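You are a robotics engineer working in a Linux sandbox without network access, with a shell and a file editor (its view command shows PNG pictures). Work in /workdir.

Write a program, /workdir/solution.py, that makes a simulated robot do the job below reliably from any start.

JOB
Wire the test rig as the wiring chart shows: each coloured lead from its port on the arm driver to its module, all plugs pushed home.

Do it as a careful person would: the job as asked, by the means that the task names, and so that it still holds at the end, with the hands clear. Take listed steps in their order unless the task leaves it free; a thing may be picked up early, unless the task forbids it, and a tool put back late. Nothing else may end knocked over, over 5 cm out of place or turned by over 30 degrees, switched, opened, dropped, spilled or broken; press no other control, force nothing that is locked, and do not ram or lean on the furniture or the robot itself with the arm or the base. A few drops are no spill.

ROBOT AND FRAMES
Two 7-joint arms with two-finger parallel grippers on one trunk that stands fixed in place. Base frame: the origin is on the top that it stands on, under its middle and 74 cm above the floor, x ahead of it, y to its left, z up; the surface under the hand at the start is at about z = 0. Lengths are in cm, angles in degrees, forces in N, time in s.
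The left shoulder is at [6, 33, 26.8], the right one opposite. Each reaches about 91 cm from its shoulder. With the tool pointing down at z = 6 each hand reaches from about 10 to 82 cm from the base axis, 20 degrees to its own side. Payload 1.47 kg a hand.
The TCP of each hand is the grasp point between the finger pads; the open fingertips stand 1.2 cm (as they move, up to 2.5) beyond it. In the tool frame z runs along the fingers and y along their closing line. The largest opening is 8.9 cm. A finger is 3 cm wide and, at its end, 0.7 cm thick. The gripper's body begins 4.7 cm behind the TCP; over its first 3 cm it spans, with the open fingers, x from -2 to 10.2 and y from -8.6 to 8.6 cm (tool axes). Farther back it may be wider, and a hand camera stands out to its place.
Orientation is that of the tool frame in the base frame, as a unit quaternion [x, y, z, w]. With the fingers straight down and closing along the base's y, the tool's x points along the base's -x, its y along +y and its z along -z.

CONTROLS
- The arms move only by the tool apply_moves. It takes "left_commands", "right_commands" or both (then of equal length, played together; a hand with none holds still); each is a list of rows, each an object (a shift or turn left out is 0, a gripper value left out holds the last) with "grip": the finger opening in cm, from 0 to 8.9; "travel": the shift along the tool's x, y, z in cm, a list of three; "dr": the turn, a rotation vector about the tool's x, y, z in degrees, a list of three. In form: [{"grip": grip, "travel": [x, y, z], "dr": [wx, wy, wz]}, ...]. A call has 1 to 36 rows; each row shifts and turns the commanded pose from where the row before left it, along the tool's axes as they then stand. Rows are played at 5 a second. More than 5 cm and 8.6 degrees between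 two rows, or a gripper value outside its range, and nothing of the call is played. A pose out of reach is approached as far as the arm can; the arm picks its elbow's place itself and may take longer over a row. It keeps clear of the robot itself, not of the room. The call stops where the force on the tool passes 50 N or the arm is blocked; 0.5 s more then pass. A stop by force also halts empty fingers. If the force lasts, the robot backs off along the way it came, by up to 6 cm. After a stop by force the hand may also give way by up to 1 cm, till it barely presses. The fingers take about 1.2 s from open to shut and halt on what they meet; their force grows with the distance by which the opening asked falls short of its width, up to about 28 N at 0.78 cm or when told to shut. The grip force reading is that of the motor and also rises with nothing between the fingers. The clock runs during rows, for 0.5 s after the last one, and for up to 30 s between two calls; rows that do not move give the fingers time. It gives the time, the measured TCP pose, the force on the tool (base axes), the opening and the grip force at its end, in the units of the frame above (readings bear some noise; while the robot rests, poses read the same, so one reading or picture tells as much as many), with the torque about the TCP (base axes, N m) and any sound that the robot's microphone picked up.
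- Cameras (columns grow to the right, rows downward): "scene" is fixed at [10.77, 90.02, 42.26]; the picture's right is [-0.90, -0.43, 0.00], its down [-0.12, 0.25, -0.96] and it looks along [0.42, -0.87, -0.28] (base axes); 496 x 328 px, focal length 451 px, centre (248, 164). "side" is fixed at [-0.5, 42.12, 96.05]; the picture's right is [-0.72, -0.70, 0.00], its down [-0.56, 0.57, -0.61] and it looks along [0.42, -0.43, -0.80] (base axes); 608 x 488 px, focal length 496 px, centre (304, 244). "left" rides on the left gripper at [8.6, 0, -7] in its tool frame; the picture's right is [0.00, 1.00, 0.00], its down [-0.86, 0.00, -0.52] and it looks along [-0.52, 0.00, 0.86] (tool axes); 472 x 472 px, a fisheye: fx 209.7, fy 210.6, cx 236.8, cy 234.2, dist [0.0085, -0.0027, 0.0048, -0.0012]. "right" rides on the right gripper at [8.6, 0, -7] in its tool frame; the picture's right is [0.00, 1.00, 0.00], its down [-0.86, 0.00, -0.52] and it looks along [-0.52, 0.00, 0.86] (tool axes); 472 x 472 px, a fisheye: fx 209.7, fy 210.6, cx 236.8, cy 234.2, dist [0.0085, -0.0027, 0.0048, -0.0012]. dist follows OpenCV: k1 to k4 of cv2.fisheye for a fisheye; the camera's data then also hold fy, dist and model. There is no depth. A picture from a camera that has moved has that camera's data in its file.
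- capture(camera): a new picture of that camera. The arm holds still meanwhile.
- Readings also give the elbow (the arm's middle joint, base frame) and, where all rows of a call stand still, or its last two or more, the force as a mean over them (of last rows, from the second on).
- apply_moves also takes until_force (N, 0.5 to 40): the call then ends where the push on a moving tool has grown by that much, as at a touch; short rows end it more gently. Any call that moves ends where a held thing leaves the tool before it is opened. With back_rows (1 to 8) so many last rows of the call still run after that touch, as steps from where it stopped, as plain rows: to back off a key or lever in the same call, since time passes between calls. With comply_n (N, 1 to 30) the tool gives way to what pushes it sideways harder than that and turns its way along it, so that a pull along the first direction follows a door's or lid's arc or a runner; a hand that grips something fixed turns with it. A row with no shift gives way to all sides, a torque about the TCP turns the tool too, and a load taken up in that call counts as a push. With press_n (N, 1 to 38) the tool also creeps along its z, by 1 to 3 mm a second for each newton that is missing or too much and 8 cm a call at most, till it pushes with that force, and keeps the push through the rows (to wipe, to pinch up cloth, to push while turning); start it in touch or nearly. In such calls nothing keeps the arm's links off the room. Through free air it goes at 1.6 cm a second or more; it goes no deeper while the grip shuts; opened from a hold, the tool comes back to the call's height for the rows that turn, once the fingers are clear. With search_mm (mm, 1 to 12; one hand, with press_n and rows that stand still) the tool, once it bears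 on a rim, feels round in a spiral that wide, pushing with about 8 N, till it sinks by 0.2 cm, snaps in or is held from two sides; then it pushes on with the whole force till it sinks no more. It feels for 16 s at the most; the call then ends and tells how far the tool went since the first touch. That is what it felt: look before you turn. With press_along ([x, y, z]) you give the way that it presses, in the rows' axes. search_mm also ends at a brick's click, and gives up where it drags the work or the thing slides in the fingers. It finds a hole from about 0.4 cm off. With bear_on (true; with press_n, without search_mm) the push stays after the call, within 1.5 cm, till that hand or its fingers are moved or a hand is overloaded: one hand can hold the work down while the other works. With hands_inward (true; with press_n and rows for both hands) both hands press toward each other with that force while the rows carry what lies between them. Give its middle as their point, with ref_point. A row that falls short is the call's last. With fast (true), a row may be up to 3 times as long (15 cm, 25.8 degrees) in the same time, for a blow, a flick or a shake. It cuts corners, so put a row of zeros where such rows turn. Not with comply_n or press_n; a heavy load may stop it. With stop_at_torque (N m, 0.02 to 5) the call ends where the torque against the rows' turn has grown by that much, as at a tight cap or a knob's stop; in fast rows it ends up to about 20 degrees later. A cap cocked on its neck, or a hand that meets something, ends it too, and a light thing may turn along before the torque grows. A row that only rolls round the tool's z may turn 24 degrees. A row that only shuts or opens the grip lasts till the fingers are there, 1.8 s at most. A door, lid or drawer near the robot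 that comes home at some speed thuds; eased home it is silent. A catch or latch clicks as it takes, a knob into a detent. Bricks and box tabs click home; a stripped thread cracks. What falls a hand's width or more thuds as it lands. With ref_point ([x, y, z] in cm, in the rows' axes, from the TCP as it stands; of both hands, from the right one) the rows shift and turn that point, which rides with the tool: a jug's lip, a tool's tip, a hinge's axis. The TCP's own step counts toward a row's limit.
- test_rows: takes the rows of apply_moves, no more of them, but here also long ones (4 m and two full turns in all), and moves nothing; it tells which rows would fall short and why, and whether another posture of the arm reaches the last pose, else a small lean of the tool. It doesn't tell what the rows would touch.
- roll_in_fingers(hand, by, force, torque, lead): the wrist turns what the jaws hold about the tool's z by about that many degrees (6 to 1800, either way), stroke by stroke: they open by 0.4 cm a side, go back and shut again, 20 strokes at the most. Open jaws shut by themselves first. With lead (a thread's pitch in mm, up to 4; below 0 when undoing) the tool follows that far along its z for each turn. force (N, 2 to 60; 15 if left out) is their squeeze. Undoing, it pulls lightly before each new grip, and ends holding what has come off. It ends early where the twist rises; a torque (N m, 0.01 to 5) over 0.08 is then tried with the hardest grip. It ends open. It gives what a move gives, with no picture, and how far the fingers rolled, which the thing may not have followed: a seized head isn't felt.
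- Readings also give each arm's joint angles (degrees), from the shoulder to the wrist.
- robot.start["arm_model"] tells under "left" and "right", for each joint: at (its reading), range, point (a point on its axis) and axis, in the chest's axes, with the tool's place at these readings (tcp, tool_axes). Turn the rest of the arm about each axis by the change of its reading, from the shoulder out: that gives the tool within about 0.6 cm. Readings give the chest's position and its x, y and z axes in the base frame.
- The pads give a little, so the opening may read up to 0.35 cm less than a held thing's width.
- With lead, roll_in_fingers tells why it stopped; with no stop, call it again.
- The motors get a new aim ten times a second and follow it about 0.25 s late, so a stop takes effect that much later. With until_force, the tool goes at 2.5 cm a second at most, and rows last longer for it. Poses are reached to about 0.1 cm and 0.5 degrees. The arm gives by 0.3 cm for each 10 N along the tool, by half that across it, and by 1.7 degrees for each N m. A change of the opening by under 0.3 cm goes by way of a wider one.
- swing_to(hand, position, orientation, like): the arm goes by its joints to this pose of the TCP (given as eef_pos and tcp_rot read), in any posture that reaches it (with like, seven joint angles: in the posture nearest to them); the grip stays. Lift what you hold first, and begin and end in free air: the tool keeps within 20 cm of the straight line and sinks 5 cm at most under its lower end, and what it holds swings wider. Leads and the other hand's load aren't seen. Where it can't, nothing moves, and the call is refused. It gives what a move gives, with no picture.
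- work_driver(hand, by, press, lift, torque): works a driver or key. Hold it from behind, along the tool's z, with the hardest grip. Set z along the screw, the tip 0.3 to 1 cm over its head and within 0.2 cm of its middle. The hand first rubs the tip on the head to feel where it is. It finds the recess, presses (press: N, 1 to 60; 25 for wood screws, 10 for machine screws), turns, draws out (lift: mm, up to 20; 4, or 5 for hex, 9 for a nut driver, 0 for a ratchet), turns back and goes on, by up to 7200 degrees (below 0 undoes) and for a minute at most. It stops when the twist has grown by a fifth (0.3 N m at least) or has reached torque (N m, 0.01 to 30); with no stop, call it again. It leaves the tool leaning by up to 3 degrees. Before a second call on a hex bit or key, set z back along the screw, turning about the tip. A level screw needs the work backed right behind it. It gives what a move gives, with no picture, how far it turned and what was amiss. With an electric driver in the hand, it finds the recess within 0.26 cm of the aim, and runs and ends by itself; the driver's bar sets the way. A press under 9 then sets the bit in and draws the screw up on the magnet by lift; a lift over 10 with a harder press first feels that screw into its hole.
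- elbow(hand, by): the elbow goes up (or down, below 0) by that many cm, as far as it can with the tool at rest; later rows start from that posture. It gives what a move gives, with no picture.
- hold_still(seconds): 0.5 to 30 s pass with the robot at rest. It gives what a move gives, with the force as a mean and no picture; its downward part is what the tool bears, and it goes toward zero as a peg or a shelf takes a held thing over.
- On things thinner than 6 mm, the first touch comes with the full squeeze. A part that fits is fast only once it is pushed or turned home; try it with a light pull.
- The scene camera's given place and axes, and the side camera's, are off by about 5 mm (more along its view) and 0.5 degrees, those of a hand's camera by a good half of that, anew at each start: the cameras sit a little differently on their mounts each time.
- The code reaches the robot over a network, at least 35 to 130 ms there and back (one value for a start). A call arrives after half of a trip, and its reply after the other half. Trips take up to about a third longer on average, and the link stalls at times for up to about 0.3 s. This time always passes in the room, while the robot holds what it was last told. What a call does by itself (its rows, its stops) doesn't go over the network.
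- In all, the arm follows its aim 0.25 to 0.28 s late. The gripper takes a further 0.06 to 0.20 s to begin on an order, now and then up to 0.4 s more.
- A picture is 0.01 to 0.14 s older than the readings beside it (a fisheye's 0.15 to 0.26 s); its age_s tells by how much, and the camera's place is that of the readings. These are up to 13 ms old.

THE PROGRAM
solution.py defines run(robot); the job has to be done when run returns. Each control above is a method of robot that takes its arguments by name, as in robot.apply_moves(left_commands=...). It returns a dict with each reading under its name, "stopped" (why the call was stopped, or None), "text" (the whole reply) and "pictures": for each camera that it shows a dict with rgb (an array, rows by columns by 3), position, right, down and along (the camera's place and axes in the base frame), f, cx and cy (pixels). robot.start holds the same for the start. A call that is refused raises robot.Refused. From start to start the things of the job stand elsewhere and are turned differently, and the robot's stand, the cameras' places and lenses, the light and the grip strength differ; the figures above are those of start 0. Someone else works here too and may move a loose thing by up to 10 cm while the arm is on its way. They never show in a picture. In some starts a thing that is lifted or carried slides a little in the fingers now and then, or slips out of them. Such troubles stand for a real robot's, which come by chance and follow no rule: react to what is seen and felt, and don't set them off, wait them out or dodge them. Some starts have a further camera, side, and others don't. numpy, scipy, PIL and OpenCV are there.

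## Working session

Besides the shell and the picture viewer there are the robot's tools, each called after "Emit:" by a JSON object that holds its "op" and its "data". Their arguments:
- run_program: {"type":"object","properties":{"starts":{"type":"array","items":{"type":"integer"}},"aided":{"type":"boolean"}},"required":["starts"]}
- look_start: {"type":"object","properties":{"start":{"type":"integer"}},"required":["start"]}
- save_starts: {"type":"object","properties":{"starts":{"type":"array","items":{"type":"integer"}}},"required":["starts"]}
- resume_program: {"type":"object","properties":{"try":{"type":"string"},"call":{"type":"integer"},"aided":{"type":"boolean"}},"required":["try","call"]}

Start 0 reads:
clock: 0.0
left_eef_pos: [38.75, 25.33, 30.88]
left_tcp_rot: [-0.001, 1.0, 0.0, 0.0]
left_contact_force: [0.5, 1.0, 0.7]
left_ft_torque: [-0.02, -0.04, 0.02]
left_width: 8.89
left_finger_force: 0.0
left_joint angles: [73.1, -42.5, -42.7, 128.4, -27.4, 86.1, -139.0]
left_elbow: [4.35, 50.3, 50.88]
right_eef_pos: [48.96, -6.27, 34.27]
right_tcp_rot: [0.0, 1.0, 0.0, 0.0]
right_contact_force: [-0.6, 1.3, 0.3]
right_ft_torque: [0.0, 0.02, -0.01]
right_width: 8.88
right_finger_force: 0.0
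right_joint angles: [10.3, 6.0, 23.1, 91.5, -2.4, 83.0, -146.4]
right_elbow: [13.42, -29.7, 55.66]
chest position: [0.01, 0.01, 26.81]
chest axes: [[1.0, 0.0004, 0.0], [-0.0004, 1.0, 0.0], [0.0, 0.0, 1.0]]
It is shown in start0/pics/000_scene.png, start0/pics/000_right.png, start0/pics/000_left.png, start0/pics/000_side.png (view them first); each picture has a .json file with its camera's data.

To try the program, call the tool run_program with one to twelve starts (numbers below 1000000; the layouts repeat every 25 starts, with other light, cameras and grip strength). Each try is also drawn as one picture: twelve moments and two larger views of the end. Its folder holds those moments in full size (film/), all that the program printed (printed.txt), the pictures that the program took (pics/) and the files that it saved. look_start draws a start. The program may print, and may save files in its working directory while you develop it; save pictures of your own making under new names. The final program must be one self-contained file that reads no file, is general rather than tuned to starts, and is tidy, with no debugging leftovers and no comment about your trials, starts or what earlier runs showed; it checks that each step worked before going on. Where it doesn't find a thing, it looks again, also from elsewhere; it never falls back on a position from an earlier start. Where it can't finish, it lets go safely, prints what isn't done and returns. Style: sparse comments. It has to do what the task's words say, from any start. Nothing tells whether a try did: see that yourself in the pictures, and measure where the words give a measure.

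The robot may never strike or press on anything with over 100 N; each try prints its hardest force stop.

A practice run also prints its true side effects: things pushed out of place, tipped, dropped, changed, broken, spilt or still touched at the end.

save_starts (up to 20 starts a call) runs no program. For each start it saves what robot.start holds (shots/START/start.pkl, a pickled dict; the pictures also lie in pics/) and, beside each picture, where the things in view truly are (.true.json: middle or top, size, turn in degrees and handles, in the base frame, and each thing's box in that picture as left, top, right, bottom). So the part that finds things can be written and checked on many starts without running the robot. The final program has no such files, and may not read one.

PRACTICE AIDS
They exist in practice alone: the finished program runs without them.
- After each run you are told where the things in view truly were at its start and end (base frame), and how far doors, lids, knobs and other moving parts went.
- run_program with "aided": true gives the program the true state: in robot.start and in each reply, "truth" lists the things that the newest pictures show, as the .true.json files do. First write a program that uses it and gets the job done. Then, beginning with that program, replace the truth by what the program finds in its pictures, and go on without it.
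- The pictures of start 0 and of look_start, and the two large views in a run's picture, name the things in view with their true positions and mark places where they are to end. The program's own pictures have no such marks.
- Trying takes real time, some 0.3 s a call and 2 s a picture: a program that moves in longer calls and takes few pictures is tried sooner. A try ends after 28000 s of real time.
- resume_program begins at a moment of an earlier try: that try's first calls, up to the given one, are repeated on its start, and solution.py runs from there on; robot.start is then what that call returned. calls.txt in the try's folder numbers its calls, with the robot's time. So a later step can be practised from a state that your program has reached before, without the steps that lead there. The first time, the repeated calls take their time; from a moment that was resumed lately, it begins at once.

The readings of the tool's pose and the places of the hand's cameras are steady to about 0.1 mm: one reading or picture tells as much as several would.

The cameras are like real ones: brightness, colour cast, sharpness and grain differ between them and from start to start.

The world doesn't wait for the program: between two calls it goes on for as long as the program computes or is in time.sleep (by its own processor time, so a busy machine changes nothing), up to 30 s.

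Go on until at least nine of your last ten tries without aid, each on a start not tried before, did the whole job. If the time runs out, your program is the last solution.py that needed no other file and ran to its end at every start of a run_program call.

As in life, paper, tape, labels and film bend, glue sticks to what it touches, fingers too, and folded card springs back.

```bash
cd /workdir; ls -laR . | head -50; cat start0/pics/*.json; nproc; free -g
```

```text
.:
total 16
drwxr-xr-x  4 agent agent 4096 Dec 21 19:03 .
drwxr-xr-x 22 root  root  4096 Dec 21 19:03 ..
drwxr-xr-x  2 agent agent 4096 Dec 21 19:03 pics
drwxr-xr-x  3 agent agent 4096 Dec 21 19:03 start0

./pics:
total 8
drwxr-xr-x 2 agent agent 4096 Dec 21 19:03 .
drwxr-xr-x 4 agent agent 4096 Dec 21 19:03 ..

./start0:
total 12
drwxr-xr-x 3 agent agent 4096 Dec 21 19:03 .
drwxr-xr-x 4 agent agent 4096 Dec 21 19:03 ..
drwxr-xr-x 2 agent agent 4096 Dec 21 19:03 pics

./start0/pics:
total 1260
drwxr-xr-x 2 agent agent   4096 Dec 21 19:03 .
drwxr-xr-x 3 agent agent   4096 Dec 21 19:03 ..
-rw-r--r-- 1 agent agent    270 Jan  1  1970 000_left.json
-rw-r--r-- 1 agent agent 276449 Jan  1  1970 000_left.png
-rw-r--r-- 1 agent agent    269 Jan  1  1970 000_right.json
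-rw-r--r-- 1 agent agent 280837 Jan  1  1970 000_right.png
-rw-r--r-- 1 agent agent    195 Jan  1  1970 000_scene.json
-rw-r--r-- 1 agent agent 250847 Jan  1  1970 000_scene.png
-rw-r--r-- 1 agent agent    195 Jan  1  1970 000_side.json
-rw-r--r-- 1 agent agent 447384 Jan  1  1970 000_side.png
{"position": [30.11, 25.38, 37.78], "right": [-0.0016, 1.0, -0.0005], "down": [0.8554, 0.0016, 0.5181], "along": [0.5181, 0.0004, -0.8554], "f": 209.7, "cx": 236.8, "cy": 234.2, "fy": 210.6, "dist": [0.0085, -0.0027, 0.0048, -0.0012], "model": "fisheye", "age_s": 0.223}{"position": [40.42, -6.23, 41.29], "right": [-0.0012, 1.0, -0.0001], "down": [0.8555, 0.001, 0.5178], "along": [0.5178, 0.0005, -0.8555], "f": 209.7, "cx": 236.8, "cy": 234.2, "fy": 210.6, "dist": [0.0085, -0.0027, 0.0048, -0.0012], "model": "fisheye", "age_s": 0.218}{"position": [10.77, 90.02, 42.26], "right": [-0.9009, -0.4339, 0.0], "down": [-0.121, 0.2513, -0.9603], "along": [0.4167, -0.8652, -0.2789], "f": 450.6, "cx": 248.0, "cy": 164.0, "age_s": 0.035}{"position": [-0.5, 42.12, 96.05], "right": [-0.7152, -0.6989, 0.0], "down": [-0.5561, 0.5691, -0.6057], "along": [0.4233, -0.4332, -0.7957], "f": 495.9, "cx": 304.0, "cy": 244.0, "age_s": 0.075}2
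               total        used        free      shared  buff/cache   available
Mem:               3           0           3           0           0           3
Swap:              0           0           0
```

View /workdir/start0/pics/000_scene.png

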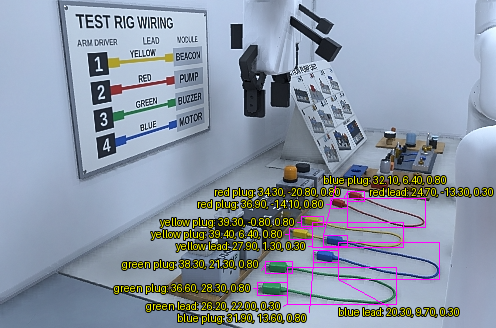

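View /workdir/start0/pics/000_side.png

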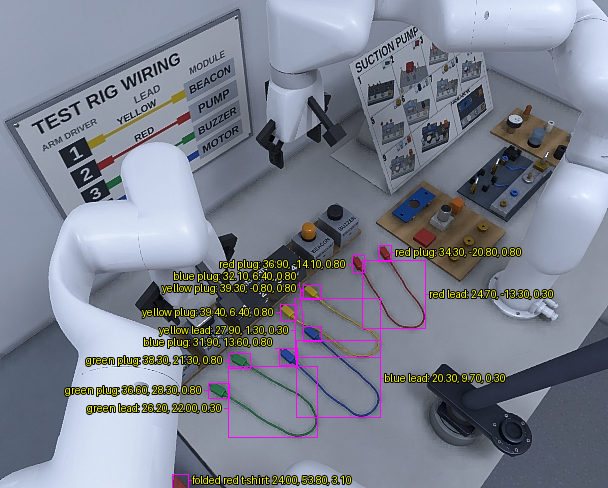

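View /workdir/start0/pics/000_left.png

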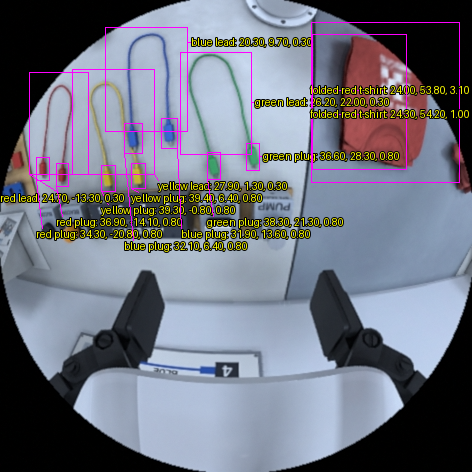

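View /workdir/start0/pics/000_right.png

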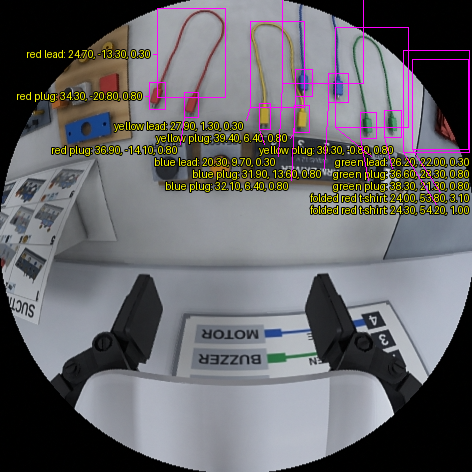

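Emit:
{"op": "save_starts", "data": {"starts": [0,1,2,3,4,5,6,7,8,9,10,11,12,13,14]}}

```text
shots/0: start.pkl, pics/000_scene.true.json, pics/000_right.true.json, pics/000_left.true.json, pics/000_side.true.json
shots/1: start.pkl, pics/000_scene.true.json, pics/000_right.true.json, pics/000_left.true.json, pics/000_side.true.json
shots/2: start.pkl, pics/000_scene.true.json, pics/000_right.true.json, pics/000_left.true.json, pics/000_side.true.json
shots/3: start.pkl, pics/000_scene.true.json, pics/000_right.true.json, pics/000_left.true.json, pics/000_side.true.json
shots/4: start.pkl, pics/000_scene.true.json, pics/000_right.true.json, pics/000_left.true.json, pics/000_side.true.json
shots/5: start.pkl, pics/000_scene.true.json, pics/000_right.true.json, pics/000_left.true.json, pics/000_side.true.json
shots/6: start.pkl, pics/000_scene.true.json, pics/000_right.true.json, pics/000_left.true.json, pics/000_side.true.json
shots/7: start.pkl, pics/000_scene.true.json, pics/000_right.true.json, pics/000_left.true.json, pics/000_side.true.json
shots/8: start.pkl, pics/000_scene.true.json, pics/000_right.true.json, pics/000_left.true.json, pics/000_side.true.json
shots/9: start.pkl, pics/000_scene.true.json, pics/000_right.true.json, pics/000_left.true.json, pics/000_side.true.json
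shots/10: start.pkl, pics/000_scene.true.json, pics/000_right.true.json, pics/000_left.true.json, pics/000_side.true.json
shots/11: start.pkl, pics/000_scene.true.json, pics/000_right.true.json, pics/000_left.true.json, pics/000_side.true.json
shots/12: start.pkl, pics/000_scene.true.json, pics/000_right.true.json, pics/000_left.true.json, pics/000_side.true.json
shots/13: start.pkl, pics/000_scene.true.json, pics/000_right.true.json, pics/000_left.true.json, pics/000_side.true.json
shots/14: start.pkl, pics/000_scene.true.json, pics/000_right.true.json, pics/000_left.true.json, pics/000_side.true.json
```

Emit:
{"op": "save_starts", "data": {"starts": [15,16,17,18,19,20,21,22,23,24]}}

```text
shots/15: start.pkl, pics/000_scene.true.json, pics/000_right.true.json, pics/000_left.true.json, pics/000_side.true.json
shots/16: start.pkl, pics/000_scene.true.json, pics/000_right.true.json, pics/000_left.true.json, pics/000_side.true.json
shots/17: start.pkl, pics/000_scene.true.json, pics/000_right.true.json, pics/000_left.true.json, pics/000_side.true.json
shots/18: start.pkl, pics/000_scene.true.json, pics/000_right.true.json, pics/000_left.true.json, pics/000_side.true.json
shots/19: start.pkl, pics/000_scene.true.json, pics/000_right.true.json, pics/000_left.true.json, pics/000_side.true.json
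shots/20: start.pkl, pics/000_scene.true.json, pics/000_right.true.json, pics/000_left.true.json, pics/000_side.true.json
shots/21: start.pkl, pics/000_scene.true.json, pics/000_right.true.json, pics/000_left.true.json, pics/000_side.true.json
shots/22: start.pkl, pics/000_scene.true.json, pics/000_right.true.json, pics/000_left.true.json, pics/000_side.true.json
shots/23: start.pkl, pics/000_scene.true.json, pics/000_right.true.json, pics/000_left.true.json, pics/000_side.true.json
shots/24: start.pkl, pics/000_scene.true.json, pics/000_right.true.json, pics/000_left.true.json, pics/000_side.true.json
```

```bash
cd /workdir; ls -R shots/0; cat shots/0/pics/000_side.true.json; python3 -c "
import pickle
s=pickle.load(open('shots/0/start.pkl','rb'))
for k,v in s.items():
    if k=='pictures':
        for c,p in v.items(): print(c,{a:(b if a!='rgb' else b.shape) for a,b in p.items()})
    else: print(k,':',v)
"; python3 -c "import cv2,scipy,PIL,numpy,sys;print(cv2.__version__,scipy.__version__,PIL.__version__,numpy.__version__,sys.version)"; pip list 2>/dev/null; fc-list | head
```

```text
shots/0:
pics
start.pkl

shots/0/pics:
000_left.json
000_left.png
000_left.true.json
000_right.json
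000_right.png
000_right.true.json
000_scene.json
000_scene.png
000_scene.true.json
000_side.json
000_side.png
000_side.true.json
{"time_s": 0.0, "things": [{"name": "yellow lead", "centre": [27.9, 1.3, 0.3], "corners": [[20.6, 2.1, 0.2], [20.9, -2.3, 0.2], [37.0, -0.8, 0.8], [37.1, 6.4, 0.8]], "top_z": 0.8, "box": [295, 298, 380, 357]}, {"name": "yellow plug", "centre": [39.4, 6.4, 0.8], "size": [1.6, 1.6, 5.0], "yaw": -91.0, "tilt": 90, "foot_top_z": [0.0, 1.6], "box": [280, 304, 296, 320]}, {"name": "yellow plug", "centre": [39.3, -0.8, 0.8], "size": [1.6, 1.6, 5.0], "yaw": -91.0, "tilt": 90, "foot_top_z": [0.0, 1.6], "box": [303, 285, 320, 299]}, {"name": "red lead", "centre": [24.7, -13.3, 0.3], "corners": [[17.1, -13.1, 0.2], [32.2, -20.0, 0.8], [34.7, -13.3, 0.8], [19.5, -8.6, 0.2]], "top_z": 0.8, "box": [362, 260, 425, 328]}, {"name": "red plug", "centre": [36.9, -14.1, 0.8], "size": [1.6, 1.6, 5.0], "yaw": -111.0, "tilt": 90, "foot_top_z": [0.0, 1.6], "box": [352, 255, 364, 272]}, {"name": "red plug", "centre": [34.3, -20.8, 0.8], "size": [1.6, 1.6, 5.0], "yaw": -111.0, "tilt": 90, "foot_top_z": [0.0, 1.6], "box": [379, 245, 391, 261]}, {"name": "green lead", "centre": [26.2, 22.0, 0.3], "corners": [[18.6, 22.2, 0.2], [19.2, 18.5, 0.2], [36.1, 20.7, 0.8], [34.4, 27.7, 0.8]], "top_z": 0.8, "box": [228, 366, 317, 437]}, {"name": "green plug", "centre": [36.6, 28.3, 0.8], "size": [1.6, 1.6, 5.0], "yaw": -76.0, "tilt": 90, "foot_top_z": [0.0, 1.6], "box": [208, 383, 229, 398]}, {"name": "green plug", "centre": [38.3, 21.3, 0.8], "size": [1.6, 1.6, 5.0], "yaw": -76.0, "tilt": 90, "foot_top_z": [0.0, 1.6], "box": [229, 353, 250, 368]}, {"name": "blue lead", "centre": [20.3, 9.7, 0.3], "corners": [[13.2, 12.0, 0.2], [13.3, 7.0, 0.2], [29.8, 6.4, 0.8], [29.6, 13.6, 0.8]],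 "top_z": 0.8, "box": [296, 340, 380, 417]}, {"name": "blue plug", "centre": [31.9, 13.6, 0.8], "size": [1.6, 1.6, 5.0], "yaw": -88.0, "tilt": 90, "foot_top_z": [0.0, 1.6], "box": [279, 348, 297, 365]}, {"name": "blue plug", "centre": [32.1, 6.4, 0.8], "size": [1.6, 1.6, 5.0], "yaw": -88.0, "tilt": 90, "foot_top_z": [0.0, 1.6], "box": [303, 326, 321, 341]}, {"name": "folded red t-shirt", "centre": [24.0, 53.8, 3.1], "size": [21.5, 24.4, 2.1], "yaw": -89.0, "tilt": 0, "foot_top_z": [1.9, 4.3], "box": [172, 474, 188, 488]}, {"name": "folded red t-shirt", "centre": [24.3, 54.2, 1.0], "size": [21.5, 24.4, 2.1], "yaw": -91.0, "tilt": 0, "foot_top_z": [-0.2, 2.2]}]}stopped : None
text : clock: 0.0
left_eef_pos: [38.75, 25.33, 30.88]
left_tcp_rot: [-0.001, 1.0, 0.0, 0.0]
left_contact_force: [0.5, 1.0, 0.7]
left_ft_torque: [-0.02, -0.04, 0.02]
left_width: 8.89
left_finger_force: 0.0
left_joint angles: [73.1, -42.5, -42.7, 128.4, -27.4, 86.1, -139.0]
left_elbow: [4.35, 50.3, 50.88]
right_eef_pos: [48.96, -6.27, 34.27]
right_tcp_rot: [0.0, 1.0, 0.0, 0.0]
right_contact_force: [-0.6, 1.3, 0.3]
right_ft_torque: [0.0, 0.02, -0.01]
right_width: 8.88
right_finger_force: 0.0
right_joint angles: [10.3, 6.0, 23.1, 91.5, -2.4, 83.0, -146.4]
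right_elbow: [13.42, -29.7, 55.66]
chest position: [0.01, 0.01, 26.81]
chest axes: [[1.0, 0.0004, 0.0], [-0.0004, 1.0, 0.0], [0.0, 0.0, 1.0]]
clock : 0.0
left_eef_pos : [38.75, 25.33, 30.88]
left_tcp_rot : [-0.001, 1.0, 0.0, 0.0]
left_contact_force : [0.5, 1.0, 0.7]
left_ft_torque : [-0.02, -0.04, 0.02]
left_width : 8.89
left_finger_force : 0.0
left_joint angles : [73.1, -42.5, -42.7, 128.4, -27.4, 86.1, -139.0]
left_elbow : [4.35, 50.3, 50.88]
right_eef_pos : [48.96, -6.27, 34.27]
right_tcp_rot : [0.0, 1.0, 0.0, 0.0]
right_contact_force : [-0.6, 1.3, 0.3]
right_ft_torque : [0.0, 0.02, -0.01]
right_width : 8.88
right_finger_force : 0.0
right_joint angles : [10.3, 6.0, 23.1, 91.5, -2.4, 83.0, -146.4]
right_elbow : [13.42, -29.7, 55.66]
chest position : [0.01, 0.01, 26.81]
chest axes : [[1.0, 0.0004, 0.0], [-0.0004, 1.0, 0.0], [0.0, 0.0, 1.0]]
scene {'position': array([10.77, 90.02, 42.26]), 'right': array([-0.9009, -0.4339,  0.    ]), 'down': array([-0.121 ,  0.2513, -0.9603]), 'along': array([ 0.4167, -0.8652, -0.2789]), 'f': 450.6, 'cx': 248.0, 'cy': 164.0, 'age_s': 0.035, 'rgb': (328, 496, 3)}
right {'position': array([40.42, -6.23, 41.29]), 'right': array([-1.2e-03,  1.0e+00, -1.0e-04]), 'down': array([0.8555, 0.001 , 0.5178]), 'along': array([ 5.178e-01,  5.000e-04, -8.555e-01]), 'f': 209.7, 'cx': 236.8, 'cy': 234.2, 'fy': 210.6, 'dist': array([ 0.0085, -0.0027,  0.0048, -0.0012]), 'model': 'fisheye', 'age_s': 0.218, 'rgb': (472, 472, 3)}
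left {'position': array([30.11, 25.38, 37.78]), 'right': array([-1.6e-03,  1.0e+00, -5.0e-04]), 'down': array([0.8554, 0.0016, 0.5181]), 'along': array([ 5.181e-01,  4.000e-04, -8.554e-01]), 'f': 209.7, 'cx': 236.8, 'cy': 234.2, 'fy': 210.6, 'dist': array([ 0.0085, -0.0027,  0.0048, -0.0012]), 'model': 'fisheye', 'age_s': 0.223, 'rgb': (472, 472, 3)}
side {'position': array([-0.5 , 42.12, 96.05]), 'right': array([-0.7152, -0.6989,  0.    ]), 'down': array([-0.5561,  0.5691, -0.6057]), 'along': array([ 0.4233, -0.4332, -0.7957]), 'f': 495.9, 'cx': 304.0, 'cy': 244.0, 'age_s': 0.075, 'rgb': (488, 608, 3)}
arm_model : {'left': {'at': [73.13, -42.54, -42.72, 128.37, -27.39, 86.07, -139.04], 'range': [[-175.0, 175.0], [-116.0, 118.0], [-175.0, 175.0], [-3.0, 181.0], [-175.0, 175.0], [-95.0, 178.0], [-175.0, 175.0]], 'point': [[6.0, 33.0, 0.0], [6.0, 33.0, 0.0], [0.25, 51.96, 21.59], [4.48, 50.27, 24.2], [33.0, 30.28, 28.74], [33.0, 30.28, 28.74], [38.75, 25.3, 19.05]], 'axis': [[0.0, 0.0, -1.0], [0.957, 0.2902, 0.0], [0.1962, -0.647, -0.7368], [0.558, 0.6916, -0.4587], [-0.754, 0.6534, 0.0679], [0.6549, 0.7557, 0.0004], [-0.0007, 0.0, 1.0]], 'slides': [False, False, False, False, False, False, False], 'tcp': [38.76, 25.3, 4.07], 'tool_axes': [[-1.0, -0.0009, -0.0007], [-0.0009, 1.0, 0.0], [0.0007, 0.0, -1.0]]}, 'right': {'at': [10.34, 5.96, 23.11, 91.52, -2.35, 82.99, -146.41], 'range': [[-175.0, 175.0], [-116.0, 118.0], [-175.0, 175.0], [-3.0, 181.0], [-175.0, 175.0], [-95.0, 178.0], [-175.0, 175.0]], 'point': [[6.0, -33.0, 0.0], [6.0, -33.0, 0.0], [8.99, -32.45, 29.15], [13.35, -29.57, 28.64], [42.62, -10.48, 32.15], [42.62, -10.48, 32.15], [48.95, -6.28, 22.46]], 'axis': [[0.0, 0.0, 1.0], [-0.1795, 0.9838, 0.0], [0.1022, 0.0186, 0.9946], [-0.5491, 0.8348, 0.0408], [0.8265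, 0.5496, -0.1219], [-0.5537, 0.8327, 0.0], [0.0001, 0.0001, -1.0]], 'slides': [False, False, False, False, False, False, False], 'tcp': [48.95, -6.27, 7.48], 'tool_axes': [[-1.0, -0.0005, -0.0001], [-0.0005, 1.0, 0.0001], [0.0001, 0.0001, -1.0]]}}
4.12.0 1.16.1 12.3.0 2.3.5 3.13.15 (main, Aug  5 2026, 12:25:43) [GCC 15.3.0]bash: fc-list: command not found
```

```bash
cd /workdir; mkdir -p dev v; cat > dev/mont.py <<'E'
import sys,cv2,numpy as np
def mont(ims,cols,scale=1):
    h=max(i.shape[0] for i in ims);w=max(i.shape[1] for i in ims)
    rows=(len(ims)+cols-1)//cols
    o=np.zeros((rows*h,cols*w,3),np.uint8)
    for k,i in enumerate(ims):
        if i.ndim==2:i=cv2.cvtColor(i,cv2.COLOR_GRAY2BGR)
        o[k//cols*h:k//cols*h+i.shape[0],k%cols*w:k%cols*w+i.shape[1]]=i
    if scale!=1:o=cv2.resize(o,None,fx=scale,fy=scale,interpolation=cv2.INTER_CUBIC if scale>1 else cv2.INTER_AREA)
    return o
if __name__=='__main__':
    out,cols,scale=sys.argv[1],int(sys.argv[2]),float(sys.argv[3])
    ims=[]
    for f in sys.argv[4:]:
        i=cv2.imread(f)
        if i is None: continue
        cv2.putText(i,f[-28:],(2,12),0,0.4,(0,255,255),1);ims.append(i)
    cv2.imwrite(out,mont(ims,cols,scale))
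E
python3 dev/mont.py v/a.png 3 1 shots/{0,1,2,3,4,5,6,7,8,9,10,11}/pics/000_scene.png
python3 dev/mont.py v/b.png 2 2 shots/0/pics/000_{left,right}.png
python3 dev/mont.py v/c.png 3 1 shots/{0,1,2,3,4,5}/pics/000_side.png
```

```text
(no output)
```

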